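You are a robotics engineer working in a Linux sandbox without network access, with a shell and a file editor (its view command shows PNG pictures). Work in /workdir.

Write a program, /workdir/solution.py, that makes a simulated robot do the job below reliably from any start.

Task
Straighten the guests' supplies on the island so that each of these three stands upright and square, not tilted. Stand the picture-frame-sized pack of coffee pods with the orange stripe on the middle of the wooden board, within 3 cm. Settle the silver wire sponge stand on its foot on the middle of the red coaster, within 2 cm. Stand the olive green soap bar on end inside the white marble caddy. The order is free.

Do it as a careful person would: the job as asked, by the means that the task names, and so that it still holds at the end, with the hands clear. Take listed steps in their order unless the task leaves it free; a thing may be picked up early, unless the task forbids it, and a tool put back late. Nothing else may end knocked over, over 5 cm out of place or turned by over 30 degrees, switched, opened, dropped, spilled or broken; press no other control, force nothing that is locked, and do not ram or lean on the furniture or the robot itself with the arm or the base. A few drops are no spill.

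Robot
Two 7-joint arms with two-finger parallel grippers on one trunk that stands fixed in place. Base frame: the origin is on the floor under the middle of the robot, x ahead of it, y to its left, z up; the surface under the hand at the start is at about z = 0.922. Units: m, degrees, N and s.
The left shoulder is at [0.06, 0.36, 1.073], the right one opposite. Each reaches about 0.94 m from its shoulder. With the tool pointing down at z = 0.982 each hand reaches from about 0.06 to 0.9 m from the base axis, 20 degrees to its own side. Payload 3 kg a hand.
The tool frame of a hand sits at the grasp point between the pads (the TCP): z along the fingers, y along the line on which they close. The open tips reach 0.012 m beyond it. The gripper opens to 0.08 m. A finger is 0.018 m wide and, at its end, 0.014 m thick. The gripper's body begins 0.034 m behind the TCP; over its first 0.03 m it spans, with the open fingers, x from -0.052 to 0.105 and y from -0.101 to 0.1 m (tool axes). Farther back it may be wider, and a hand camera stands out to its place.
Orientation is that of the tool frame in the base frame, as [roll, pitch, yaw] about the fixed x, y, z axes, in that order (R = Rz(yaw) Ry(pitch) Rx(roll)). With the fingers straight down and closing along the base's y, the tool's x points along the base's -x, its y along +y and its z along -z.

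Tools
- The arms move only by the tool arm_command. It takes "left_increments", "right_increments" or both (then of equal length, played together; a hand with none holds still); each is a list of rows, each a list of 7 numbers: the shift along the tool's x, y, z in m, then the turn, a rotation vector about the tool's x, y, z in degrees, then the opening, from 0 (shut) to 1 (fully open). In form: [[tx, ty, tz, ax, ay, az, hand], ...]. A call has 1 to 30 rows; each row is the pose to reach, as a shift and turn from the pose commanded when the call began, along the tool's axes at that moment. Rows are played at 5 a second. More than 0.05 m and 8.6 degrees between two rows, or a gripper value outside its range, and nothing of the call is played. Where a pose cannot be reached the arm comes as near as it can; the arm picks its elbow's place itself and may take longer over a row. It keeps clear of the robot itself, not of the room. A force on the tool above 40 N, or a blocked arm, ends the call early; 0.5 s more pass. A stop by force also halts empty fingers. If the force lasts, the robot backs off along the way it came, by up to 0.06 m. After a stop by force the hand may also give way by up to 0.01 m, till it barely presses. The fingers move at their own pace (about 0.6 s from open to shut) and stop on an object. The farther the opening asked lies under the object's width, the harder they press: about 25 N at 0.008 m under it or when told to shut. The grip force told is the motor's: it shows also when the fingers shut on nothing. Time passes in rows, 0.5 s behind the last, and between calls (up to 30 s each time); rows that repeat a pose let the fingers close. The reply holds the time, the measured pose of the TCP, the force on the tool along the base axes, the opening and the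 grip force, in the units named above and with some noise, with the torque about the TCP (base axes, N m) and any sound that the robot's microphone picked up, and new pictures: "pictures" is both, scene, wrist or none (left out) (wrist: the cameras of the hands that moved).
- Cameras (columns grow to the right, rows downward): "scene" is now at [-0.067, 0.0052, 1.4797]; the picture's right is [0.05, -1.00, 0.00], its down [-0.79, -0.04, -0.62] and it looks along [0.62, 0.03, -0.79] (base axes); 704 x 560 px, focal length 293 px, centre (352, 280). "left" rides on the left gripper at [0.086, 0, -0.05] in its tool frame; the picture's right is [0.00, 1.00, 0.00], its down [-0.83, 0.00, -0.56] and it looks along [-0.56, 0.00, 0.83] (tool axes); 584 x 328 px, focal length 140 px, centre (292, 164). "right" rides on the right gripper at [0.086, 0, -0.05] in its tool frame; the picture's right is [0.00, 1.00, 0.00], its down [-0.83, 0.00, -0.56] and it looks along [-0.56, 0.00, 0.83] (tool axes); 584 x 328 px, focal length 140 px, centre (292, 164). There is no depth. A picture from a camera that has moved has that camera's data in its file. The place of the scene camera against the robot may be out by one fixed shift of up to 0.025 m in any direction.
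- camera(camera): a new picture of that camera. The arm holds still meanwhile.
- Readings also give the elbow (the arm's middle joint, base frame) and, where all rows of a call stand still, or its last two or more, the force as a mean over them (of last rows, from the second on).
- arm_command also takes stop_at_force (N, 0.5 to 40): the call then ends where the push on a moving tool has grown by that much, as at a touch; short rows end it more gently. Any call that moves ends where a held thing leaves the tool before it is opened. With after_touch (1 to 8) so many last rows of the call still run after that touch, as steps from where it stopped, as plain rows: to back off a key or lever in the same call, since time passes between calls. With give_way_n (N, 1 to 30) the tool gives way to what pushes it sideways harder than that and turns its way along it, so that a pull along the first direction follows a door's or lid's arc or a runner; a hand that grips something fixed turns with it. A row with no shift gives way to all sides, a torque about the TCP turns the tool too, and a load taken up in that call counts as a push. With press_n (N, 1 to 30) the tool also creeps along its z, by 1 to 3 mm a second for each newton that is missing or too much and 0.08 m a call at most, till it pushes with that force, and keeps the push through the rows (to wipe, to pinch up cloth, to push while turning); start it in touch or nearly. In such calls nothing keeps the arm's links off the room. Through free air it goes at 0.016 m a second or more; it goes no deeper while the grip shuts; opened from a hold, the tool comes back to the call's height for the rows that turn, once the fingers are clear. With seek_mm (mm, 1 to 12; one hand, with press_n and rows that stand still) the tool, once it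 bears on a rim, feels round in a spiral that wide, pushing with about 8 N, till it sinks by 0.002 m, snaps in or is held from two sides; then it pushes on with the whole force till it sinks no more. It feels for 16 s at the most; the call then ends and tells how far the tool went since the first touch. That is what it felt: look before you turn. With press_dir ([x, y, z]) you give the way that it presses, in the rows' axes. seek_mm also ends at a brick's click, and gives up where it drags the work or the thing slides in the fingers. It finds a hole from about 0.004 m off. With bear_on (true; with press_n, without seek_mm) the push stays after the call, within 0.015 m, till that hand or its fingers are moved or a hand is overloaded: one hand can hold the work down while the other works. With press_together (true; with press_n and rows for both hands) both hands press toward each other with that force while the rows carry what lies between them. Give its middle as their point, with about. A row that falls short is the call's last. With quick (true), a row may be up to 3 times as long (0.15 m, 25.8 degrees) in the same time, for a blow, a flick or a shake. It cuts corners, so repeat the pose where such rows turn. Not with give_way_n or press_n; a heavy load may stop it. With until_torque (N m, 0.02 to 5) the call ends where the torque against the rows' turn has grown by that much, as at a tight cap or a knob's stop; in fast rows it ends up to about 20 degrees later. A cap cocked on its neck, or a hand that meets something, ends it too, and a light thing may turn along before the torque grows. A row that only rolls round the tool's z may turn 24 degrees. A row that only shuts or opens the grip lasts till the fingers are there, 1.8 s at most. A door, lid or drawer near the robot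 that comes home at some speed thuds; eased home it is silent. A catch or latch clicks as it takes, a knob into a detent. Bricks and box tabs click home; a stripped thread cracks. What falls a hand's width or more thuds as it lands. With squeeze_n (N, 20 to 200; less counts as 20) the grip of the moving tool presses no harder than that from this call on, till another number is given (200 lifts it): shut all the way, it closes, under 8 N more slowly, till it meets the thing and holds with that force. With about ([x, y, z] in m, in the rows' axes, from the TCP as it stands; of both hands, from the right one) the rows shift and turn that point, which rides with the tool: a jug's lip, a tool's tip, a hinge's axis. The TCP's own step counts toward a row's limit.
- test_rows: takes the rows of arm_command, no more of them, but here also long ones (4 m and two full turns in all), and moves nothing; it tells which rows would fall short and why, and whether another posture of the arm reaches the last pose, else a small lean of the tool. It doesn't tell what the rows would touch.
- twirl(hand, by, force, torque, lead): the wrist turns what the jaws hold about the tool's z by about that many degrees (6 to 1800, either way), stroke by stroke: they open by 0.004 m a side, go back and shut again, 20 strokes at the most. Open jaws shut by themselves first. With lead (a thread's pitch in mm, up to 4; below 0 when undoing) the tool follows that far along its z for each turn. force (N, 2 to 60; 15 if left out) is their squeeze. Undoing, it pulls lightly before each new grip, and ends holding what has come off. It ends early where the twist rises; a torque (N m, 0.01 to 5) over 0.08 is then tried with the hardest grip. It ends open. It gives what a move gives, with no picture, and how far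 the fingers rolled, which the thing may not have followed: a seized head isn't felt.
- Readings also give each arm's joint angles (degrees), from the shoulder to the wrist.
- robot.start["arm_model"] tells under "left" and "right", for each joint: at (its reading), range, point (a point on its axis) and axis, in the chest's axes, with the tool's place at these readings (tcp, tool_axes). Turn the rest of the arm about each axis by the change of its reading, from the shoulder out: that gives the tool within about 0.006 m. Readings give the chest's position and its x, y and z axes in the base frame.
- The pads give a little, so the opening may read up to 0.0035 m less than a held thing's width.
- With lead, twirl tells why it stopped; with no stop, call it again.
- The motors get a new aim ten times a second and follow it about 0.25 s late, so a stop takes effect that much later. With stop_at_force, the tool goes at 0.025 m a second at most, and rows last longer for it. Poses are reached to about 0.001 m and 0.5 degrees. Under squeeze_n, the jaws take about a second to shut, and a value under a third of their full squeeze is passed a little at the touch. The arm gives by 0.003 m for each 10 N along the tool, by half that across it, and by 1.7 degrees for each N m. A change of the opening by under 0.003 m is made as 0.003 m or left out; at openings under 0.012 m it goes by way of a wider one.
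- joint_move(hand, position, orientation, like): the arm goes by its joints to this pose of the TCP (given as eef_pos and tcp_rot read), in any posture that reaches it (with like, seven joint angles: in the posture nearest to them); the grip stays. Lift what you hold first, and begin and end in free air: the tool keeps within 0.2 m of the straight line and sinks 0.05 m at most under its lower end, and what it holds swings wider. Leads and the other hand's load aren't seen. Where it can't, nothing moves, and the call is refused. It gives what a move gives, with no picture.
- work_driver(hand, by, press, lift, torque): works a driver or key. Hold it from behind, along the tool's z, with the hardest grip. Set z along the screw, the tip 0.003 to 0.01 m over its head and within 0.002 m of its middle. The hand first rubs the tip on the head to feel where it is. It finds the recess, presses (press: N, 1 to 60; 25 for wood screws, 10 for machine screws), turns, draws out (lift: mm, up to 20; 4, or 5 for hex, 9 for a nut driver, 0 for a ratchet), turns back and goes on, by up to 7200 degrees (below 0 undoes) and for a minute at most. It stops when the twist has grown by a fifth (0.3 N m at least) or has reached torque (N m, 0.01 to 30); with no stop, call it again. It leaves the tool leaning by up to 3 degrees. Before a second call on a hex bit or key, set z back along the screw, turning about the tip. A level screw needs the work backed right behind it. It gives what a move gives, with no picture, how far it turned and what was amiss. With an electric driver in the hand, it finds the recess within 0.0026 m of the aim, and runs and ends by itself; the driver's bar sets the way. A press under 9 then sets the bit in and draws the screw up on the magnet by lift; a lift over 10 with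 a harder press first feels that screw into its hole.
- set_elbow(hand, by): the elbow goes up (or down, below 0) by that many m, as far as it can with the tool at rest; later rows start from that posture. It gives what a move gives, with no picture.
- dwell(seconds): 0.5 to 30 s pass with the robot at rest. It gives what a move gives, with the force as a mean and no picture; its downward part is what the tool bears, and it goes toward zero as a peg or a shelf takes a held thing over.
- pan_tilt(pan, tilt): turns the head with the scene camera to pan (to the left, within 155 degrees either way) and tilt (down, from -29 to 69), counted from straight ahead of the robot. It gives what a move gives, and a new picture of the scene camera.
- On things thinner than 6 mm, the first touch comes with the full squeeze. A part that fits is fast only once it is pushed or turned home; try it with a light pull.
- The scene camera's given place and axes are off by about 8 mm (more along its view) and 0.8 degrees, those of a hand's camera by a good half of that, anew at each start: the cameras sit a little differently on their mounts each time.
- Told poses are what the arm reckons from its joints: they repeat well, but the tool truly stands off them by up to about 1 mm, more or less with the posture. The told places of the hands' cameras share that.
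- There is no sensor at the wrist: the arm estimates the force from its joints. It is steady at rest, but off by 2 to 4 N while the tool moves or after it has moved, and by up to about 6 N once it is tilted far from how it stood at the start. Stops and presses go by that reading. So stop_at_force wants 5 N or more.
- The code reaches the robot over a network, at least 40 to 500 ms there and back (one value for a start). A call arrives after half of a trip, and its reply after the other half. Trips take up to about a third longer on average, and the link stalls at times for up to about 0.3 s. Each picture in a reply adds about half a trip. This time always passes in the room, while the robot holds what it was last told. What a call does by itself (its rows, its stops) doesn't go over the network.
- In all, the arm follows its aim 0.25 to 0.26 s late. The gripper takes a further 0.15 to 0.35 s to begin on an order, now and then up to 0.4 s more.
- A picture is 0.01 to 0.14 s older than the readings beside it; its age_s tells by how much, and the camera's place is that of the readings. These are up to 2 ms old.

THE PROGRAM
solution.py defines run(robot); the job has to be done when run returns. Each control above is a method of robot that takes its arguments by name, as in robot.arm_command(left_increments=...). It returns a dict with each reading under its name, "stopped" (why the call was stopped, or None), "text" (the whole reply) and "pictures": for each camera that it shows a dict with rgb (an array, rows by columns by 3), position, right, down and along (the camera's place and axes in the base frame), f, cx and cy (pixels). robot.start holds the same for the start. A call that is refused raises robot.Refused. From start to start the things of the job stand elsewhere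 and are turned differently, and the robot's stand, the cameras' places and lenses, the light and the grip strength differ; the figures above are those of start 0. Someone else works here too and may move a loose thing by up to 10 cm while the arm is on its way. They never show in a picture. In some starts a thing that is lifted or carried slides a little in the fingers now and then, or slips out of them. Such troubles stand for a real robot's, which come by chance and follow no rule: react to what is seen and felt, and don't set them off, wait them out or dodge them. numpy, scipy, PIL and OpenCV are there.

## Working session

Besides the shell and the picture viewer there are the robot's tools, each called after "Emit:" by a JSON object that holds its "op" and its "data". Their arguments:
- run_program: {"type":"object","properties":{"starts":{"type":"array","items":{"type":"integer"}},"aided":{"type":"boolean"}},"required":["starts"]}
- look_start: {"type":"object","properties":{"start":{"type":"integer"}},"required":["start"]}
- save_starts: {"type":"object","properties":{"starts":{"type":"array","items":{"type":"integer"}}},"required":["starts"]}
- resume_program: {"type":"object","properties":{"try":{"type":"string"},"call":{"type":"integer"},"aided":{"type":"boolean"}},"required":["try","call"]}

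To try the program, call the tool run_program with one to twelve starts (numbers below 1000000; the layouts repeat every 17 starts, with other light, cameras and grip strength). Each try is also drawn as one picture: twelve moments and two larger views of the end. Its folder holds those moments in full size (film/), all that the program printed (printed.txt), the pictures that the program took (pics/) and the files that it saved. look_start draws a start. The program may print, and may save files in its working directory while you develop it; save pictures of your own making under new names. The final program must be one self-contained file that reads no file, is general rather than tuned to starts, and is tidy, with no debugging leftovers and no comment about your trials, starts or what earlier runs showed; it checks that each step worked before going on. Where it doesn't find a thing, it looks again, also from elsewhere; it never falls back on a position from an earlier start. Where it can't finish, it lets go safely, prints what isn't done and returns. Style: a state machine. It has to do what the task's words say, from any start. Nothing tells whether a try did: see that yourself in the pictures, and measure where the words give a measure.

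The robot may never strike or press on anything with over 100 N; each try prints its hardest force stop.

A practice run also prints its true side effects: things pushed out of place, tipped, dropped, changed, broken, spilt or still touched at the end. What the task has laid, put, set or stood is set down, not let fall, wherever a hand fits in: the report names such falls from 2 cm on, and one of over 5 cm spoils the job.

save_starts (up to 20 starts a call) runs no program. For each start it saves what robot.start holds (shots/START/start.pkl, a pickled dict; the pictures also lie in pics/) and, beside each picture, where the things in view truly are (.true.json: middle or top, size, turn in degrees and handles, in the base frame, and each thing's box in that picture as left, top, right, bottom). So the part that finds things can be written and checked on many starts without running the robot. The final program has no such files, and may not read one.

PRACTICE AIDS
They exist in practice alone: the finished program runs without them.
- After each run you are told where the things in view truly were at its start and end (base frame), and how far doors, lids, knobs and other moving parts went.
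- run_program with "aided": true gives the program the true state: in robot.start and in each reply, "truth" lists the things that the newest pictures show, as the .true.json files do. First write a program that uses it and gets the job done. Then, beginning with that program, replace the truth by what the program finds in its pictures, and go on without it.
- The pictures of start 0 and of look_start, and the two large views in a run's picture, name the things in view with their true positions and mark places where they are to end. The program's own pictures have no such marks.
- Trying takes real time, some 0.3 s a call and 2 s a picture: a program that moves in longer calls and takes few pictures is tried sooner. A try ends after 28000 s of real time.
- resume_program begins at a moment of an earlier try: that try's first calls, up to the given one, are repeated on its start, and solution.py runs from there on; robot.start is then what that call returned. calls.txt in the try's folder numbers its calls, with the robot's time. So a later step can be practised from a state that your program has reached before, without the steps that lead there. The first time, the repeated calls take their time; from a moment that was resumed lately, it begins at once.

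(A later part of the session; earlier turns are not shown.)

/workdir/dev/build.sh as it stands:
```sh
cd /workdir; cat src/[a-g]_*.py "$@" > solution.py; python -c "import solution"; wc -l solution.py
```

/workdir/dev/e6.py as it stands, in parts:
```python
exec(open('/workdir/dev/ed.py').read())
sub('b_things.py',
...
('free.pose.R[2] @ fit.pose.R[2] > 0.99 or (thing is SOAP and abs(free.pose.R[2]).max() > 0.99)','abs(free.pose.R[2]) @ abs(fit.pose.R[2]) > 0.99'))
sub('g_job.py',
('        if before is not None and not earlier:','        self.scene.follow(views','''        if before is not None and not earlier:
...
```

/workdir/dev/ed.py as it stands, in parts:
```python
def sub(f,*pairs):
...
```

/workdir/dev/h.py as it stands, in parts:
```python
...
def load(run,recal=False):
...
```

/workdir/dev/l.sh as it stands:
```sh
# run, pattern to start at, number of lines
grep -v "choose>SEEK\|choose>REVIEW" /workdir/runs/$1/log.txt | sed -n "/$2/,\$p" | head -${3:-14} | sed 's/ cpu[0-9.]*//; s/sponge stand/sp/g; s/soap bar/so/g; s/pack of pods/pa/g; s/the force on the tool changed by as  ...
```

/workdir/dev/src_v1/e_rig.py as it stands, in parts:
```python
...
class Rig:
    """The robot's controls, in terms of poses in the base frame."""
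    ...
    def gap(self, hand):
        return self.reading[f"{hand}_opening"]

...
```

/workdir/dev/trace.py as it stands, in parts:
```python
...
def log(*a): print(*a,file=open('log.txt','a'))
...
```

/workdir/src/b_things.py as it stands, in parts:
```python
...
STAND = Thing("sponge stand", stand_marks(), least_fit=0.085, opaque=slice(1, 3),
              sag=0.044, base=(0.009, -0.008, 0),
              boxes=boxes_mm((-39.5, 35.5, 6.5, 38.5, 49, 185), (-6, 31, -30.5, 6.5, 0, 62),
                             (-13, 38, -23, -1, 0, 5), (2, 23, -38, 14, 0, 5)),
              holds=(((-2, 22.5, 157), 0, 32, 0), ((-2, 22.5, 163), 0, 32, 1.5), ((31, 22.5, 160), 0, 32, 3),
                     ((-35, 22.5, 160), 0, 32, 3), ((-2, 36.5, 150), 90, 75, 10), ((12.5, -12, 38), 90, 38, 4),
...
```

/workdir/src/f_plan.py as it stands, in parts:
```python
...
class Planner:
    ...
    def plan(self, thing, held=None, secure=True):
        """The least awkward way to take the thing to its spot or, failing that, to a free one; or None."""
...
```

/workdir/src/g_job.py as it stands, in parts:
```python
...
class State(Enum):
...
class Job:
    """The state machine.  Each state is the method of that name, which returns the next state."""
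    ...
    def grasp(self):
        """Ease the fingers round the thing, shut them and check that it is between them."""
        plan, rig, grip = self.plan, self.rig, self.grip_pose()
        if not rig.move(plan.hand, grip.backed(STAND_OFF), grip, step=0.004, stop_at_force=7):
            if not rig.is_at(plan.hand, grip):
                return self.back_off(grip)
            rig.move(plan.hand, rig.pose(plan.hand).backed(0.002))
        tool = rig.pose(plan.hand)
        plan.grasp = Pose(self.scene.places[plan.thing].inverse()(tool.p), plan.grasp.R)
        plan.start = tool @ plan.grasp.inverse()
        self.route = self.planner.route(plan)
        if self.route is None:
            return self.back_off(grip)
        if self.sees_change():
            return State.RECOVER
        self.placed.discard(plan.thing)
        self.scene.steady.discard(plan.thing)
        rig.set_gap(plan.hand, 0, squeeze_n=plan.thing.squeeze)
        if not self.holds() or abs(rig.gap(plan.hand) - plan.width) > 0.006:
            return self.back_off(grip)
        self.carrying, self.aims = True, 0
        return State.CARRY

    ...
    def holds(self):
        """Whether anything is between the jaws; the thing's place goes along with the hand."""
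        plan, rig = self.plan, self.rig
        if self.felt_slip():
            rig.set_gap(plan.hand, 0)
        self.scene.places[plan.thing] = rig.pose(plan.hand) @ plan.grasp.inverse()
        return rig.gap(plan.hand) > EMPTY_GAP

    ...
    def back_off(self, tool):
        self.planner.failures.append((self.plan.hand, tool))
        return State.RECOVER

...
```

Emit:
{"op": "run_program", "data": {"starts": [1014,1012,1002,1007], "aided": true}}

```text
start 1014: the program ran to its end; ended at 225 s after 117 calls; force stops 0; side effects: none; picture: runs/014_start1014/film.png
truly, at the start (base frame, m): pack of refillable pods middle [0.206, 0.1, 1.004], turned -90.0 degrees; serving board top [0.479, -0.18, 0.944], turned 11.0 degrees; wire sponge stand middle [0.223, -0.114, 1.014], turned 70.0 degrees; silicone coaster middle [0.286, 0.304, 0.924], turned 117.0 degrees; olive soap bar middle [0.347, 0.059, 0.968], turned -31.0 degrees; marble caddy well top [0.597, 0.091, 0.929], turned -90.0 degrees; wooden board middle [0.479, -0.18, 0.933], turned 11.0 degrees; bottle stopper middle [0.611, 0.143, 0.983], turned -96.0 degrees; bottle stopper middle [0.58, 0.112, 0.975], turned -96.0 degrees; marble caddy middle [0.597, 0.091, 0.985], turned -90.0 degrees; sprung end of the grey-tipped tension rod middle [0.3, 0.467, 0.93], slid to -0.0 (shut 0.0, open 0.05); sprung end of the white-tipped tension rod middle [0.542, -0.419, 0.885], slid to -0.0 (shut 0.0, open 0.05); hand towel middle [0.739, 0.399, 0.928], its own corners [[0.651, 0.117, 0.925], [0.654, 0.117, 0.931], [0.657, 0.674, 0.931], [0.655, 0.676, 0.925]], 53% lying open; hand towel middle [0.525, 0.598, 0.933], its own corners [[0.437, 0.46, 0.925], [0.444, 0.457, 0.93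], [0.451, 0.459, 0.936], [0.438, 0.475, 0.941]], 26% lying open; white-tipped tension rod middle [0.353, -0.419, 0.885], turned 0.0 degrees
truly, at the end (base frame, m): pack of refillable pods middle [0.479, -0.178, 1.026], turned -79.0 degrees; serving board top [0.479, -0.18, 0.944], turned 11.0 degrees; wire sponge stand middle [0.298, 0.3, 1.019], turned -153.0 degrees; silicone coaster middle [0.286, 0.304, 0.924], turned 117.0 degrees; olive soap bar middle [0.597, 0.064, 0.975], turned 0.0 degrees; sprung end of the grey-tipped tension rod middle [0.3, 0.467, 0.93], slid to -0.0 (shut 0.0, open 0.05); wooden board middle [0.479, -0.18, 0.933], turned 11.0 degrees; white-tipped tension rod middle [0.353, -0.419, 0.885], turned 0.0 degrees; hand towel middle [0.525, 0.598, 0.933], its own corners [[0.437, 0.46, 0.925], [0.444, 0.457, 0.93], [0.451, 0.459, 0.936], [0.438, 0.475, 0.941]], 26% lying open; sprung end of the white-tipped tension rod middle [0.542, -0.419, 0.885], slid to -0.0 (shut 0.0, open 0.05); bottle stopper middle [0.611, 0.143, 0.983], turned -96.0 degrees; grey-tipped tension rod middle [0.3, 0.655, 0.93], turned -90.0 degrees; bottle stopper middle [0.58, 0.112, 0.975], turned -96.0 degrees
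truly, parts that move: sprung end of the grey-tipped tension rod slides from 0 (shut) to 50 (open) mm: -0 at the start, -0 to -0 on the way, -0 at the end; sprung end of the white-tipped tension rod slides from 0 (shut) to 50 (open) mm: -0 at the start, -0 to -0 on the way, -0 at the end; right island drawer slides from 0 (shut) to 300 (open) mm: 0 at the start, 0 to 0 on the way, 0 at the end; left island drawer slides from 0 (shut) to 300 (open) mm: 0 at the start, 0 to 0 on the way, 0 at the end
 so pa sp

start 1012: the program ran to its end; ended at 400 s after 208 calls; force stops 0; side effects: none; picture: runs/014_start1012/film.png
truly, at the start (base frame, m): pack of refillable pods middle [0.363, 0.335, 1.004], turned -90.0 degrees; serving board top [0.402, -0.137, 0.944], turned -88.0 degrees; wire sponge stand middle [0.369, 0.133, 1.014], turned 139.0 degrees; silicone coaster middle [0.236, 0.231, 0.924], turned 124.0 degrees; olive soap bar middle [0.493, 0.384, 0.968], turned 121.0 degrees; marble caddy well top [0.597, 0.141, 0.929], turned -90.0 degrees; marble caddy middle [0.597, 0.141, 0.985], turned -90.0 degrees; bottle stopper middle [0.58, 0.162, 0.975], turned -96.0 degrees; bottle stopper middle [0.611, 0.193, 0.983], turned -96.0 degrees; wooden board middle [0.402, -0.137, 0.933], turned -88.0 degrees; sprung end of the grey-tipped tension rod middle [0.3, 0.517, 0.93], slid to -0.0 (shut 0.0, open 0.05)
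truly, at the end (base frame, m): pack of refillable pods middle [0.407, -0.136, 1.026], turned -88.0 degrees; serving board top [0.402, -0.137, 0.944], turned -88.0 degrees; wire sponge stand middle [0.25, 0.229, 1.019], turned -148.0 degrees; silicone coaster middle [0.236, 0.231, 0.924], turned 124.0 degrees; olive soap bar middle [0.598, 0.116, 0.975], turned -179.0 degrees; sprung end of the grey-tipped tension rod middle [0.3, 0.517, 0.93], slid to -0.0 (shut 0.0, open 0.05); wooden board middle [0.402, -0.137, 0.933], turned -88.0 degrees; white-tipped tension rod middle [0.353, -0.369, 0.885], turned 0.0 degrees; sprung end of the white-tipped tension rod middle [0.542, -0.369, 0.885], slid to -0.0 (shut 0.0, open 0.05); bottle stopper middle [0.611, 0.193, 0.983], turned -96.0 degrees; bottle stopper middle [0.58, 0.162, 0.975], turned -96.0 degrees; hand towel middle [0.525, 0.648, 0.933], its own corners [[0.437, 0.51, 0.925], [0.444, 0.507, 0.93], [0.451, 0.509, 0.936], [0.438, 0.525, 0.941]], 26% lying open; marble caddy middle [0.597, 0.141, 0.985], turned -90.0 degrees
truly, parts that move: sprung end of the grey-tipped tension rod slides from 0 (shut) to 50 (open) mm: -0 at the start, -0 to -0 on the way, -0 at the end; sprung end of the white-tipped tension rod slides from 0 (shut) to 50 (open) mm: -0 at the start, -0 to -0 on the way, -0 at the end; left island drawer slides from 0 (shut) to 300 (open) mm: 0 at the start, 0 to 0 on the way, 0 at the end; right island drawer slides from 0 (shut) to 300 (open) mm: 0 at the start, 0 to 0 on the way, 0 at the end
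 pa?sp0 so!car?so0 so!car?so0 so- so sp

start 1002: the program ran to its end; ended at 329 s after 177 calls; force stops 0; side effects: none; picture: runs/014_start1002/film.png
truly, at the start (base frame, m): pack of refillable pods middle [0.44, 0.073, 1.004], turned -90.0 degrees; serving board top [0.411, -0.236, 0.944], turned 28.0 degrees; wire sponge stand middle [0.355, 0.024, 1.014], turned 3.0 degrees; silicone coaster middle [0.244, 0.195, 0.924], turned 173.0 degrees; olive soap bar middle [0.61, 0.225, 0.968], turned -76.0 degrees; marble caddy well top [0.596, 0.041, 0.929], turned -90.0 degrees; marble caddy middle [0.596, 0.041, 0.985], turned -90.0 degrees; bottle stopper middle [0.579, 0.062, 0.975], turned -96.0 degrees; wooden board middle [0.411, -0.236, 0.933], turned 28.0 degrees; bottle stopper middle [0.61, 0.093, 0.983], turned -96.0 degrees; hand towel middle [0.739, 0.349, 0.928], its own corners [[0.651, 0.067, 0.925], [0.654, 0.067, 0.931], [0.657, 0.624, 0.931], [0.654, 0.627, 0.925]], 53% lying open; hand towel middle [0.525, 0.549, 0.933], its own corners [[0.436, 0.41, 0.925], [0.444, 0.407, 0.93], [0.451, 0.409, 0.936], [0.438, 0.425, 0.941]], 26% lying open
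truly, at the end (base frame, m): pack of refillable pods middle [0.41, -0.235, 1.026], turned -61.0 degrees; wire sponge stand middle [0.253, 0.204, 1.019], turned -97.0 degrees; silicone coaster middle [0.244, 0.195, 0.924], turned 173.0 degrees; olive soap bar middle [0.597, 0.013, 0.975], turned -180.0 degrees; wooden board middle [0.411, -0.236, 0.933], turned 28.0 degrees; sprung end of the grey-tipped tension rod middle [0.3, 0.417, 0.93], slid to -0.0 (shut 0.0, open 0.05); hand towel middle [0.525, 0.549, 0.933], its own corners [[0.436, 0.41, 0.925], [0.444, 0.407, 0.93], [0.451, 0.409, 0.936], [0.438, 0.425, 0.941]], 26% lying open; grey-tipped tension rod middle [0.3, 0.605, 0.93], turned -90.0 degrees; white-tipped tension rod middle [0.353, -0.469, 0.885], turned 0.0 degrees; sprung end of the white-tipped tension rod middle [0.542, -0.469, 0.885], slid to -0.0 (shut 0.0, open 0.05)
truly, parts that move: sprung end of the grey-tipped tension rod slides from 0 (shut) to 50 (open) mm: -0 at the start, -0 to -0 on the way, -0 at the end; sprung end of the white-tipped tension rod slides from 0 (shut) to 50 (open) mm: -0 at the start, -0 to -0 on the way, -0 at the end; left island drawer slides from 0 (shut) to 300 (open) mm: 0 at the start, 0 to 0 on the way, 0 at the end; right island drawer slides from 0 (shut) to 300 (open) mm: 0 at the start, 0 to 0 on the way, 0 at the end
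 so!car?so90 pa sp so~- so

start 1007: the program ran to its end; ended at 456 s after 241 calls; force stops 0; side effects: none; picture: runs/014_start1007/film.png
truly, at the start (base frame, m): pack of refillable pods middle [0.257, 0.123, 1.004], turned -90.0 degrees; serving board top [0.538, -0.26, 0.944], turned 88.0 degrees; wire sponge stand middle [0.308, -0.18, 1.014], turned -50.0 degrees; silicone coaster middle [0.343, 0.271, 0.924], turned -77.0 degrees; olive soap bar middle [0.39, 0.042, 0.968], turned -7.0 degrees; marble caddy well top [0.646, 0.041, 0.929], turned -90.0 degrees; wooden board middle [0.538, -0.26, 0.933], turned 88.0 degrees; bottle stopper middle [0.66, 0.093, 0.983], turned -96.0 degrees; bottle stopper middle [0.629, 0.062, 0.975], turned -96.0 degrees; marble caddy middle [0.646, 0.041, 0.985], turned -90.0 degrees; sprung end of the grey-tipped tension rod middle [0.35, 0.417, 0.93], slid to -0.0 (shut 0.0, open 0.05); hand towel middle [0.789, 0.349, 0.928], its own corners [[0.701, 0.067, 0.925], [0.704, 0.067, 0.931], [0.707, 0.624, 0.931], [0.704, 0.627, 0.925]], 53% lying open; sprung end of the white-tipped tension rod middle [0.592, -0.469, 0.885], slid to -0.0 (shut 0.0, open 0.05); hand towel middle [0.575, 0.549, 0.933], its own corners [[0.486, 0.41, 0.925], [0.494, 0.407, 0.93], [0.501, 0.409, 0.936], [0.488, 0.425, 0.941]], 26% lying open; white-tipped tension rod middle [0.403, -0.469, 0.885], turned 0.0 degrees
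truly, at the end (base frame, m): pack of refillable pods middle [0.538, -0.26, 1.026], turned -92.0 degrees; serving board top [0.538, -0.26, 0.944], turned 89.0 degrees; wire sponge stand middle [0.332, 0.276, 1.019], turned 13.0 degrees; silicone coaster middle [0.343, 0.271, 0.924], turned -77.0 degrees; olive soap bar middle [0.647, 0.013, 0.975], turned 0.0 degrees; sprung end of the grey-tipped tension rod middle [0.35, 0.417, 0.93], slid to -0.0 (shut 0.0, open 0.05); wooden board middle [0.538, -0.26, 0.933], turned 89.0 degrees; hand towel middle [0.575, 0.549, 0.933], its own corners [[0.486, 0.41, 0.925], [0.494, 0.407, 0.93], [0.501, 0.409, 0.936], [0.488, 0.425, 0.941]], 26% lying open; grey-tipped tension rod middle [0.35, 0.605, 0.93], turned -90.0 degrees; white-tipped tension rod middle [0.403, -0.469, 0.885], turned 0.0 degrees; sprung end of the white-tipped tension rod middle [0.592, -0.469, 0.885], slid to -0.0 (shut 0.0, open 0.05)
truly, parts that move: sprung end of the grey-tipped tension rod slides from 0 (shut) to 50 (open) mm: -0 at the start, -0 to -0 on the way, -0 at the end; sprung end of the white-tipped tension rod slides from 0 (shut) to 50 (open) mm: -0 at the start, -0 to -0 on the way, -0 at the end; right island drawer slides from 0 (shut) to 300 (open) mm: 0 at the start, 0 to 0 on the way, 0 at the end; left island drawer slides from 0 (shut) to 300 (open) mm: 0 at the start, 0 to 0 on the way, 0 at the end
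 so!car?so0 so pa sp!car?sp63 sp!gra?sp63 spM sp!gra?sp63 sp
```

```bash
cd /workdir && sh dev/l.sh 014_start1007 "sponge stand" 50 230
```

```text
  210 choose>APPROACH v59 sp left w32 lean0 cost3.4 final1 spon(349 282 1020 y-76 t0) 
  227 approach>GRASP v65  
  238 grasp>CARRY v68 spon(307 -179 1014 y-49 t0) true[.308, -.18, 1.014] y-50.0 t0  gap32.0 d0
   play:  22 (left hand): the held thing left the tool
  244 carry>RECOVER v68 spon(352 31 1059 y-63 t0) true[.308, -.18, 1.014] y-50.0 t0  gap0.0 d0
  251 recover>CHOOSE v68 LOST sp  
  260 seek>CHOOSE v75 spon(423 111 976 y-49 t63) true[.424, .11, .975] y-50.0 t64  
  260 choose>APPROACH v75 sp left w32 lean0 cost8.3 final1 spon(349 282 1020 y-76 t0) 
  282 approach>GRASP v81  
  293 grasp>RECOVER v84 spon(428 115 956 y-49 t45) true[.424, .11, .975] y-50.0 t64  
  302 recover>CHOOSE v84 LOST sp  
  313 seek>CHOOSE v91 spon(424 110 976 y-51 t63) true[.425, .11, .975] y-50.0 t64  
  313 choose>APPROACH v91 sp left w38 lean60 cost9.1 final1 spon(332 277 1020 y14 t0) 
  336 approach>CHOOSE v97 spon(364 68 976 y-69 t63) true[.365, .068, .975] y-69.0 t64  
  336 choose>APPROACH v97 sp left w32 lean0 cost8.3 final1 spon(349 282 1020 y-76 t0) 
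  351 approach>GRASP v103  
  362 grasp>RECOVER v106 spon(370 71 956 y-69 t45) true[.365, .068, .975] y-69.0 t64  
  370 recover>CHOOSE v106 LOST sp  
  381 seek>CHOOSE v113 spon(366 69 976 y-71 t63) true[.366, .068, .975] y-69.0 t64  
  381 choose>APPROACH v113 sp left w38 lean60 cost9.1 final1 spon(332 277 1020 y14 t0) 
  403 approach>GRASP v119  
  413 grasp>CARRY v122 spon(366 69 976 y-71 t64) true[.366, .068, .975] y-69.0 t64  gap39.4 d0
  422 carry>AIM v122 spon(332 276 1068 y14 t0) true[.366, .068, .975] y-69.0 t64  gap39.2 d0
  425 aim>SET_DOWN v125 spon(330 279 1066 y17 t4) true[.331, .28, 1.066] y17.0 t5 sp left w38 lean64 cost4.6 final1 spon(332 277 1020 y14 t0) gap39.2 d0
   play:  11 (left hand): touch
  431 set_down>RELEASE v125  gap39.2 d0
  437 release>CHOOSE v128 spon(332 277 1020 y14 t0) true[.332, .276, 1.019] y13.0 t0  
  456 review>CHOOSE v135 coas(343 271 924 y103 t0) true[.343, .271, .924] y-77.0 t0 soap(647 14 975 y-1 t0) true[.647, .013, .975] y0.0 t0 pack(538 -260 1026 y-92 t0) true[.538, -.26, 1.026] y-92.0 t0 cadd(646 42 984 y-90 t0) true
  456 choose>FINISH v135  
  456 finish>DONE v135  
```

View /workdir/runs/014_start1007/film.png

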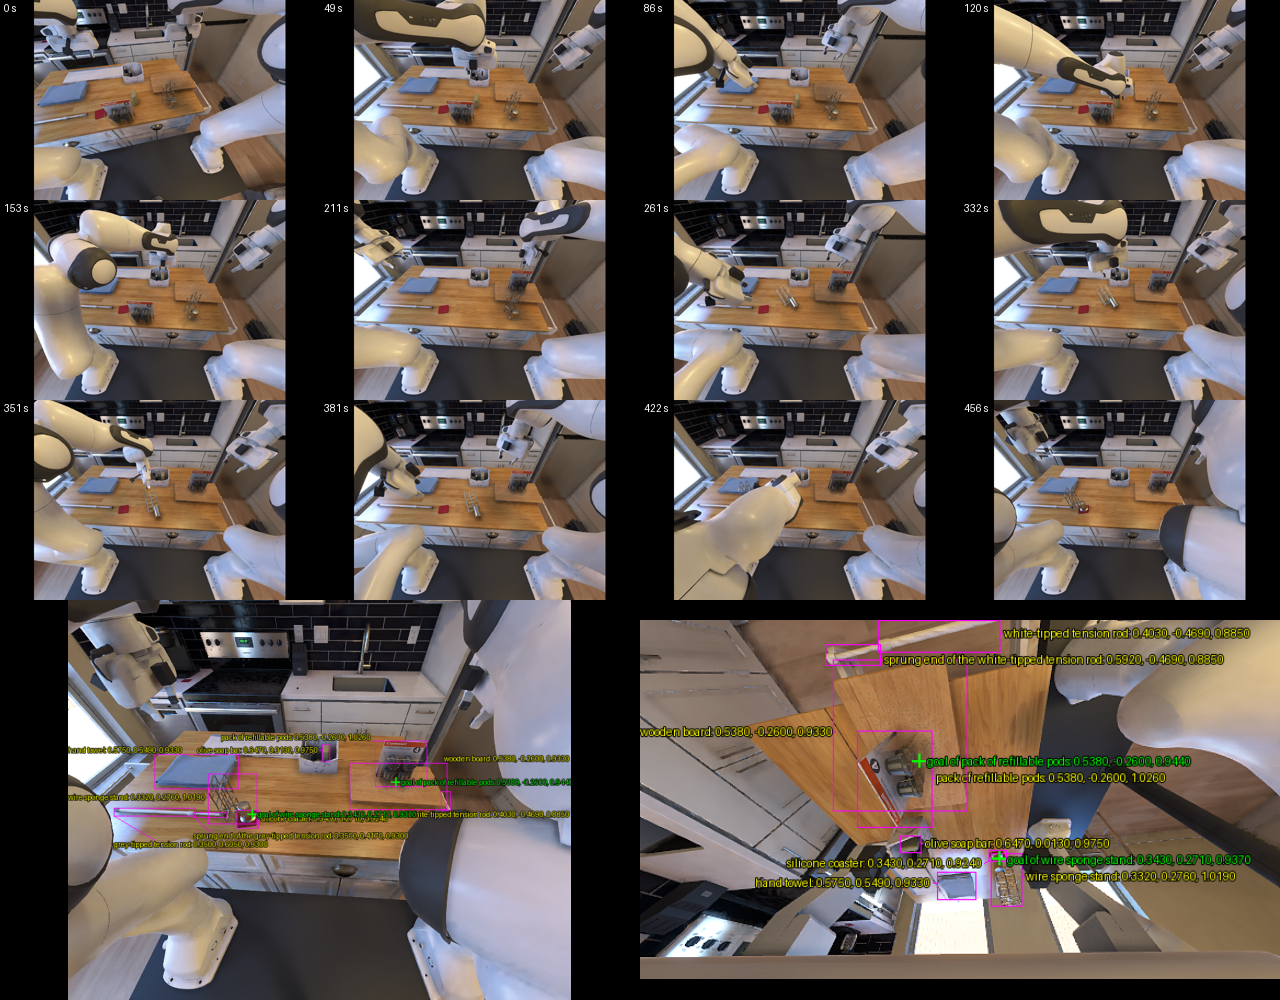

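```bash
cd /workdir && head -c 600 runs/014_start1007/calls.txt; echo; grep -n "29[0-9]\.\|36[0-3]\." runs/014_start1007/calls.txt | cut -c1-260 | head -20; python - <<'E'
import pickle
d=pickle.load(open('/workdir/runs/014_start1007/log.pkl','rb'))
for k in (81,83,84,103,105,106): 
    r=d['log'][k]['reading']; print(k,d['log'][k]['tag'],r['time_s'],r['left_opening'],r['left_force'],r['left_eef_pos'],r['left_tcp_rot'])
E
```

```text
1 1.3 s pan_tilt
2 1.6 s camera
3 1.8 s camera
4 2.1 s camera
5 5.0 s arm_command
6 5.2 s camera
7 5.5 s camera
8 11.1 s arm_command
9 11.2 s camera
10 11.5 s camera
11 15.1 s arm_command
12 15.2 s camera
13 15.5 s camera
14 15.7 s camera
15 44.2 s arm_command
16 48.7 s arm_command
17 48.9 s camera
18 49.2 s camera
19 49.4 s camera
20 53.4 s arm_command
21 53.6 s camera
22 53.8 s camera
23 54.1 s camera
24 59.9 s arm_command
25 61.6 s camera
26 61.9 s camera
27 62.1 s camera
28 65.2 s arm_command
29 67.0 s arm_command
30 68.2 s arm_command
31 70.5 s arm_command
32 72.4 s arm_command
33 74.5 s 
148:148 293.0 s arm_command
149:149 295.5 s arm_command
150:150 297.6 s arm_command
151:151 299.8 s arm_command
187:187 361.8 s arm_command
188:188 363.7 s arm_command
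81 grasp 288.6 0.0661 [-3.6, 1.1, -0.2] [0.4735, 0.1563, 0.9845] [-136.8, 0.1, 130.9]
83 grasp 288.6 0.0661 [-3.6, 1.1, -0.2] [0.4735, 0.1563, 0.9845] [-136.8, 0.1, 130.9]
84 seek 307.3 0.0799 [-1.5, 1.1, -0.3] [0.5584, 0.3057, 1.2115] [179.9, 21.0, 55.6]
103 grasp 357.2 0.0661 [-2.2, 1.2, -0.9] [0.4272, 0.0931, 0.9845] [-136.5, -0.1, 110.9]
105 grasp 357.2 0.0661 [-2.2, 1.2, -0.9] [0.4272, 0.0931, 0.9845] [-136.5, -0.1, 110.9]
106 seek 375.1 0.0796 [-2.3, 1.3, -1.0] [0.5005, 0.2598, 1.2118] [180.0, 20.7, 55.5]
```

```bash
cd /workdir && cat dev/ed.py && python - <<'E'
exec(open('/workdir/dev/ed.py').read())
sub('g_job.py',("""        if not self.holds() or abs(rig.gap(plan.hand) - plan.width) > 0.006:
            return self.back_off(grip)
""","""        wedged = 0.012 * bool(plan.roll)             # rolled jaws shut fully only once the thing is off the top
        if not self.holds() or not -0.006 < rig.gap(plan.hand) - plan.width < 0.006 + wedged:
            return self.back_off(grip)
"""))
E
cat > dev/only.py <<'E'

_due=Job.is_due
Job.is_due=lambda self,t: t is STAND and _due(self,t)
Job.finish=lambda self: State.DONE
_sg=Rig.set_gap
def sg(self,hand,gap,**k):
    _sg(self,hand,gap,**k); log('   gap',gap,self.gap(hand),self.reading[hand+'_force'],self.reading['stopped'])
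Rig.set_gap=sg
E
sh dev/build.sh dev/trace.py dev/only.py
```

```text
def sub(f,*pairs):
    f=f if '/' in f else 'src/'+f
    s=open('/workdir/'+f).read()
    for p in pairs:
        if len(p)==3:
            i=s.index(p[0]); j=s.index(p[1],i) if p[1] else len(s); s=s[:i]+p[2]+s[j:]
        else:
            assert p[0] in s,(f,p[0]); s=s.replace(*p)
    open('/workdir/'+f,'w').write(s)
1564 solution.py
```

Emit:
{"op": "resume_program", "data": {"try": "014_start1007", "call": 152, "aided": true}}

```text
start 1007: the program ran to its end; ended at 474 s after 83 calls; force stops 0; side effects: none; picture: runs/015_start1007/film.png
truly, at the start (base frame, m): pack of refillable pods middle [0.257, 0.123, 1.004], turned -90.0 degrees; serving board top [0.538, -0.26, 0.944], turned 88.0 degrees; wire sponge stand middle [0.308, -0.18, 1.014], turned -50.0 degrees; silicone coaster middle [0.343, 0.271, 0.924], turned -77.0 degrees; olive soap bar middle [0.39, 0.042, 0.968], turned -7.0 degrees; marble caddy well top [0.646, 0.041, 0.929], turned -90.0 degrees; wooden board middle [0.538, -0.26, 0.933], turned 88.0 degrees; bottle stopper middle [0.66, 0.093, 0.983], turned -96.0 degrees; bottle stopper middle [0.629, 0.062, 0.975], turned -96.0 degrees; marble caddy middle [0.646, 0.041, 0.985], turned -90.0 degrees; sprung end of the grey-tipped tension rod middle [0.35, 0.417, 0.93], slid to -0.0 (shut 0.0, open 0.05); hand towel middle [0.789, 0.349, 0.928], its own corners [[0.701, 0.067, 0.925], [0.704, 0.067, 0.931], [0.707, 0.624, 0.931], [0.704, 0.627, 0.925]], 53% lying open; sprung end of the white-tipped tension rod middle [0.592, -0.469, 0.885], slid to -0.0 (shut 0.0, open 0.05); hand towel middle [0.575, 0.549, 0.933], its own corners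 [[0.486, 0.41, 0.925], [0.494, 0.407, 0.93], [0.501, 0.409, 0.936], [0.488, 0.425, 0.941]], 26% lying open; white-tipped tension rod middle [0.403, -0.469, 0.885], turned 0.0 degrees
truly, at the end (base frame, m): pack of refillable pods middle [0.538, -0.26, 1.026], turned -92.0 degrees; serving board top [0.538, -0.26, 0.944], turned 89.0 degrees; wire sponge stand middle [0.35, 0.282, 1.019], turned -78.0 degrees; silicone coaster middle [0.343, 0.271, 0.924], turned -77.0 degrees; olive soap bar middle [0.647, 0.013, 0.975], turned 0.0 degrees; sprung end of the grey-tipped tension rod middle [0.35, 0.417, 0.93], slid to -0.0 (shut 0.0, open 0.05); wooden board middle [0.538, -0.26, 0.933], turned 89.0 degrees; hand towel middle [0.575, 0.549, 0.933], its own corners [[0.486, 0.41, 0.925], [0.494, 0.407, 0.93], [0.501, 0.409, 0.936], [0.488, 0.425, 0.941]], 26% lying open; grey-tipped tension rod middle [0.35, 0.605, 0.93], turned -90.0 degrees; white-tipped tension rod middle [0.403, -0.469, 0.885], turned 0.0 degrees; sprung end of the white-tipped tension rod middle [0.592, -0.469, 0.885], slid to -0.0 (shut 0.0, open 0.05)
truly, parts that move: sprung end of the grey-tipped tension rod slides from 0 (shut) to 50 (open) mm: -0 at the start, -0 to -0 on the way, -0 at the end; sprung end of the white-tipped tension rod slides from 0 (shut) to 50 (open) mm: -0 at the start, -0 to -0 on the way, -0 at the end; right island drawer slides from 0 (shut) to 300 (open) mm: 0 at the start, 0 to 0 on the way, 0 at the end; left island drawer slides from 0 (shut) to 300 (open) mm: 0 at the start, 0 to 0 on the way, 0 at the end
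?so0?sp63 spM sp
```

```bash
cd /workdir && sh dev/l.sh 015_start1007 "choose>APPROACH" 50 200
```

```text
  371 choose>APPROACH v24 sp left w32 lean0 cost8.3 final1 spon(349 283 1020 y-78 t0) 
  408 approach>CHOOSE v30 spon(364 68 976 y-70 t63) true[.365, .068, .975] y-69.0 t64  
  408 choose>APPROACH v30 sp left w32 lean0 cost8.3 final1 spon(349 283 1020 y-78 t0) 
  422 approach>GRASP v36  
   gap 0 .0389 [-2.8, 1.6, 5.5] None
  434 grasp>CARRY v39 spon(369 70 956 y-70 t45) true[.365, .068, .975] y-69.0 t64  gap38.9 d0
  440 carry>AIM v39 spon(347 282 1067 y-78 t1) true[.365, .068, .975] y-69.0 t64  gap32.0 d0
   gap 0 .032 [-0.7, -0.4, -2.3] None
  443 aim>SET_DOWN v42 spon(347 280 1061 y-77 t1) true[.347, .281, 1.06] y-78.0 t1 sp left w32 lean0 cost3.0 final1 spon(349 283 1020 y-78 t0) gap32.0 d0
   play:  11 (left hand): touch
  449 set_down>RELEASE v42  gap32.0 d0
   gap .041 .041 [0.5, 0.8, 1.8] None
   gap .066 .0661 [0.4, 0.8, 1.7] None
  455 release>CHOOSE v45 spon(349 283 1020 y-78 t0) true[.35, .282, 1.019] y-78.0 t0  
  473 review>CHOOSE v52 coas(343 271 924 y103 t0) true[.343, .271, .924] y-77.0 t0 soap(647 13 975 y-180 t0) true[.647, .013, .975] y0.0 t0 pack(538 -259 1026 y-92 t0) true[.538, -.26, 1.026] y-92.0 t
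  473 choose>FINISH v52  
```

```bash
cd /workdir && sh dev/build.sh && awk 'length>115' solution.py; python -m pyflakes solution.py 2>&1 | head; grep -n -i "truth\|open(\|pickle\|trial\|start [0-9]\|debug\|print(" solution.py; cat src/c_view.py; python - <<'E'
import re,collections
s=open('/workdir/solution.py').read()
w=collections.Counter(re.findall(r'[A-Za-z_]\w*',s))
print([n for n in set(re.findall(r'def (\w+)',s))|set(re.findall(r'^([A-Z_]+) =',s,re.M)) if w[n]<2])
E
```

```text
1506 solution.py
python3.13: No module named pyflakes
1219:                print(f"Cannot go on from {state.name}: {error!r}")
1408:                print(f"Not done: the {thing.name} does not stand at its place ({support.name}).")


# ------------------------------------------------------------------------------ pictures

DIRECTIONS = 8                   # of edges, told apart in a picture
LEVELS = 5                       # of ever coarser copies of its evidence
WOOD_TONES = (4.9, 0.46, 0.125)
CELL = 0.002
TOP = np.stack(np.meshgrid(np.arange(0.1, 0.95, CELL), np.arange(-0.5, 0.7, CELL), TABLE_Z,
                           indexing="ij"), -1)[:, :, 0]


def blur(image, sigma):
    return cv2.GaussianBlur(image, (0, 0), sigma)


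def sharpened(rgb):
    """The picture about as crisp as a good camera gives it."""
    image = rgb.astype(np.float32)
    light = np.log(image[:round(0.8 * len(image))].mean(-1) + 6)
    fine, coarse = (np.percentile(np.hypot(*np.gradient(blur(light, sigma))), 99.5) for sigma in (0.5, 2))
    amount = 1.5 * float(ramp(fine / (coarse + 1e-9), 2.8, 1.9))
    return blur(image + amount * (image - blur(image, 1.3)), 0.7).clip(0)


class View:
    """One picture with the pose of its camera and of the robot."""

    def __init__(self, camera, picture, rig):
        self.camera, self.mounts, self.body = camera, rig.mounts, rig.body(camera)
        self.rgb = np.ascontiguousarray(picture["rgb"])
        self.height, self.width = self.rgb.shape[:2]
        self.lens = np.array([[picture["f"], 0, picture["cx"] - 0.5],
                              [0, picture["f"], picture["cy"] - 0.5], [0, 0, 1]])
        axes = np.column_stack([picture["right"], picture["down"], picture["along"]])
        self.told = Pose(picture["position"], Rotation.from_matrix(axes).as_matrix())

    @property
    def pose(self):
        return self.told @ self.mounts[self.camera]

    def project(self, points):
        """Pixels and depths of points."""
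        seen = self.pose.inverse()(points) @ self.lens.T
        return (seen[..., :2] / np.maximum(seen[..., 2:], MM)).astype(np.float32), seen[..., 2]

    def rays(self, pixels):
        return np.column_stack([pixels, np.ones(len(pixels))]) @ (self.pose.R @ np.linalg.inv(self.lens)).T

    def on_wood(self, pixels):
        """Where the rays through the pixels meet the island's top, and where the level of the board's."""
        eye, rays = self.pose.p, self.rays(pixels)
        return eye + np.multiply.outer(TABLE_Z - eye[2] + BOARD.boxes[0, :, 2], rays / rays[:, 2:])

    @cached_property
    def robot_cover(self):
        """How deep the camera sees at each pixel before it meets the robot."""
        rows, columns = np.arange(1, self.height, 3), np.arange(1, self.width, 3)
        rays = np.float32(unit(self.rays(grid(rows, columns)[:, ::-1])))
        depths, forward = np.full(len(rays), 9, np.float32), rays @ self.pose.R[:, 2]
        for way, radius in zip(np.float32(self.body[:, :3] - self.pose.p), self.body[:, 3]):
            hit = rays @ way > np.sqrt(max(way @ way - radius ** 2, 0))
            depths[hit] = np.minimum(depths[hit], forward[hit] * norm(way) + 0.005)
        depths = cv2.resize(depths.reshape(len(rows), -1), (self.width, self.height),
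                            interpolation=cv2.INTER_NEAREST)
        if self.camera in HANDS:
            depths[round(0.86 * self.height):] = 0          # the gripper's own body
        return depths

    def cover(self, balls):
        """How deep the camera sees at each pixel, past the robot and some small balls."""
        depths, balls = np.full_like(self.robot_cover, 9), np.reshape(balls, (-1, 4))
        pixels, depth = self.project(balls[:, :3])
        stretch = np.sqrt(norm(balls[:, :3] - self.told.p) / abs(depth))
        for k in np.argsort(-depth):
            if depth[k] > 1.2 * balls[k, 3]:
                radius = round(self.lens[0, 0] * balls[k, 3] * stretch[k] / depth[k])
                cv2.circle(depths, np.rint(pixels[k]).astype(int).tolist(), radius, depth[k] + 0.005, -1)
        return np.minimum(depths, self.robot_cover)

    def shows(self, points, balls=()):
        """Pixels of a sheet of points, and which of them the robot and the balls leave in sight."""
        pixels, depth = self.project(points)
        return pixels, (depth > 0) & (cv2.remap(self.cover(balls), pixels, None, cv2.INTER_NEAREST) > depth)

    @cached_property
    def tones(self):
        """Lightness, warmth and redness against the wooden top; warm or cold light leaves redness alone."""
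        red, green, blue = cv2.split(np.log(sharpened(self.rgb) + 6))
        tones = np.dstack([(red + green) / 2, green - blue, red - green - 0.4 * (green - blue)])
        pixels, shows = self.shows(TOP[::8, ::8])
        samples = cv2.remap(tones, pixels, None, cv2.INTER_NEAREST)[shows]
        samples = samples[(abs(samples - WOOD_TONES) < (0.8, 0.2, 0.12)).all(1)]
        return cv2.split(tones - np.median([*samples, *[WOOD_TONES] * 9], 0).astype(np.float32))

    def colours(self):
        """How well each pixel fits each of the COLOURS, from 0 to 1."""
        light, warmth, redness = self.tones
        plain, dull = ramp(abs(redness), 0.2, 0.1), ramp(abs(light + 0.3), 0.75, 0.55)
        return {"grey": plain * ramp(warmth, -0.15, -0.3) * ramp(light, -0.9, -0.6),
                "dark": ramp(light, -0.35, -0.6) * ramp(redness, 0.2, 0.1),
                "red": ramp(redness, 0.4, 0.8),
                "orange": ramp(redness, 0.1, 0.25) * ramp(redness, 0.9, 0.7),
                "olive": dull * ramp(redness, -0.09, -0.17) * ramp(warmth, -0.6, -0.45),
                "wood": plain * ramp(warmth, -0.3, -0.15) * ramp(light, -0.7, -0.4),
                "wiry": ramp(blur(abs(light - cv2.medianBlur(light, 5)), 1.2), 0.02, 0.07)}

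    def edges(self):
        """How clearly an edge passes each pixel in each of the DIRECTIONS, from 0 to 1."""
        image = np.dstack(self.tones) * np.float32([1, 0.8, 2])
        dx, dy = (cv2.Scharr(image, -1, *order, scale=1 / 32) for order in ((1, 0), (0, 1)))
        a, b = blur((dx * dx - dy * dy).sum(-1), 0.8), blur((2 * dx * dy).sum(-1), 0.8)
        energy = np.hypot(a, b) + 1e-9
        slope = np.sqrt(energy)
        strength = 1.5 * slope / (slope + 0.012 + 1.5 * blur(slope, 4))
        return [np.minimum(strength, 1) * np.maximum((a * np.cos(angle) + b * np.sin(angle)) / energy, 0) ** 3
                for angle in np.linspace(0, 2 * np.pi, DIRECTIONS, endpoint=False, dtype=np.float32)]

    @cached_property
    def evidence(self):
        """All edge and colour maps one under another, with their coarser levels side by side."""
        edges, colours = np.dstack(self.edges()), np.dstack([*map(self.colours().get, COLOURS)])
        sheet = np.zeros((DIRECTIONS + len(COLOURS), self.height, 2 * self.width), np.uint8)
        for level in range(LEVELS):
            clutter = blur(edges.mean(-1), 2)[..., None]
            maps = np.dstack([1.6 * (blur(edges, 0.6) - clutter), colours]).transpose(2, 0, 1)
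            left = int(2 * self.width * (1 - 0.5 ** level))
            sheet[:, :maps.shape[1], left:left + maps.shape[2]] = np.clip(100 * maps + 80, 0, 255)
            edges, colours = cv2.dilate(edges, None)[::2, ::2], blur(colours, 0.8)[::2, ::2]
        return np.vstack(sheet)

    def from_above(self, balls=()):
        """The grain of the island's top as seen from straight above, where it shows, and where it is wood."""
        pixels, shows = self.shows(TOP, balls)
        light = cv2.remap(self.tones[0], pixels, None, cv2.INTER_CUBIC)
        wood = cv2.remap(self.colours()["wood"], pixels, None, cv2.INTER_LINEAR) > 0.3
        return blur(light, 1.0) - blur(light, 4), shows, shows & wood


def match_grain(first, second, shared, reach, half=14):
    """Patches of one top view found again in another: both places, and the weight of each direction."""
    shared = ndimage.minimum_filter(shared, 2 * half + 7)
    span, found = half + reach, []
    for row, column in grid(*[np.arange(span, size - span, half + 4) for size in shared.shape]):
        if not shared[row, column]:
            continue
        fit = cv2.matchTemplate(second[row - span:row + span + 1, column - span:column + span + 1],
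                                first[row - half:row + half + 1, column - half:column + half + 1],
                                cv2.TM_CCOEFF_NORMED)
        i, j = np.unravel_index(fit.argmax(), fit.shape)
        if fit[i, j] < 0.6 or not (0 < i < 2 * reach and 0 < j < 2 * reach):
            continue
        peak = fit[i - 1:i + 2, j - 1:j + 2].astype(float)
        slope = np.array([peak[2, 1] - peak[0, 1], peak[1, 2] - peak[1, 0]]) / 2
        mixed = (peak[0, 2] + peak[2, 0] - peak[0, 0] - peak[2, 2]) / 4
        sharpness = np.array([[-np.diff(peak[:, 1], 2)[0], mixed], [mixed, -np.diff(peak[1], 2)[0]]])
        if np.linalg.eigvalsh(sharpness)[0] > 1e-3:
            shift = np.clip(np.linalg.solve(sharpness, slope), -1, 1) + (i - reach, j - reach)
            found.append((TOP[row, column], TOP[row, column] + (*shift * CELL, 0),
                          np.linalg.cholesky(sharpness / (1.05 - fit[i, j])).T))
    return [np.array(part) for part in zip(*found)]


def matches(views, reach):
    """Pairs of views, with the pixels of the same bits of grain in each and the weights of those."""
    tops = [(view, *view.from_above()) for view in views]
    for (a, grain_a, _, wood_a), (b, grain_b, _, wood_b) in itertools.combinations(tops, 2):
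        if norm(a.told.p - b.told.p) > 0.02:
            if found := match_grain(grain_a, grain_b, wood_a & wood_b, reach):
                yield a, b, a.project(found[0])[0], b.project(found[1])[0], found[2]


def rough_shift(pairs):
    """The shift of the scene camera, in its own axes, that the most matches ask for."""
    shifts = np.vstack([0 * X] + [(b.on_wood(in_b) - a.on_wood(in_a))[0] @ a.told.R
                                  for a, b, in_a, in_b, _ in pairs if a.camera == "scene"])
    return shifts[(norm(shifts[:, None] - shifts) < 0.008).sum(1).argmax()]


def calibrate(views, mounts):
    """Correct the cameras' mounts so that all views agree on the grain of the top."""
    leeway = np.repeat([(0.004, 0.008), (0.004, 0.008), (0.015, 0.014)], 3)

    def misfits(errors, pairs):
        for camera, error in zip(CAMERAS, errors.reshape(-1, 6)):
            mounts[camera] = Pose(error[:3], from_rotvec(error[3:]))
        parts = [0.5 * errors / leeway]
        for a, b, in_a, in_b, weights in pairs:
            low, high = np.einsum("nij,knj->kni", weights, (a.on_wood(in_a) - b.on_wood(in_b))[..., :2] / CELL)
            parts.append(np.where((norm(low) < norm(high))[:, None], low, high).ravel())
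        return np.concatenate(parts)

    errors = np.zeros_like(leeway)
    for reach in (36, 10, 4):
        pairs = list(matches(views, reach))
        if not errors.any():
            errors[12:15] = rough_shift(pairs)
        errors = optimize.least_squares(misfits, errors, args=(pairs,), loss="cauchy", f_scale=0.5,
                                        x_scale=leeway, ftol=1e-4).x
        misfits(errors, [])
['abandon', 'finish', 'choose', 'carry', 'approach', 'set_down', 'aim', '__matmul__', 'survey', 'seek', 'tip_up', '__post_init__', '__call__', '__len__', 'review', 'recover', 'release', '__getitem__']
```

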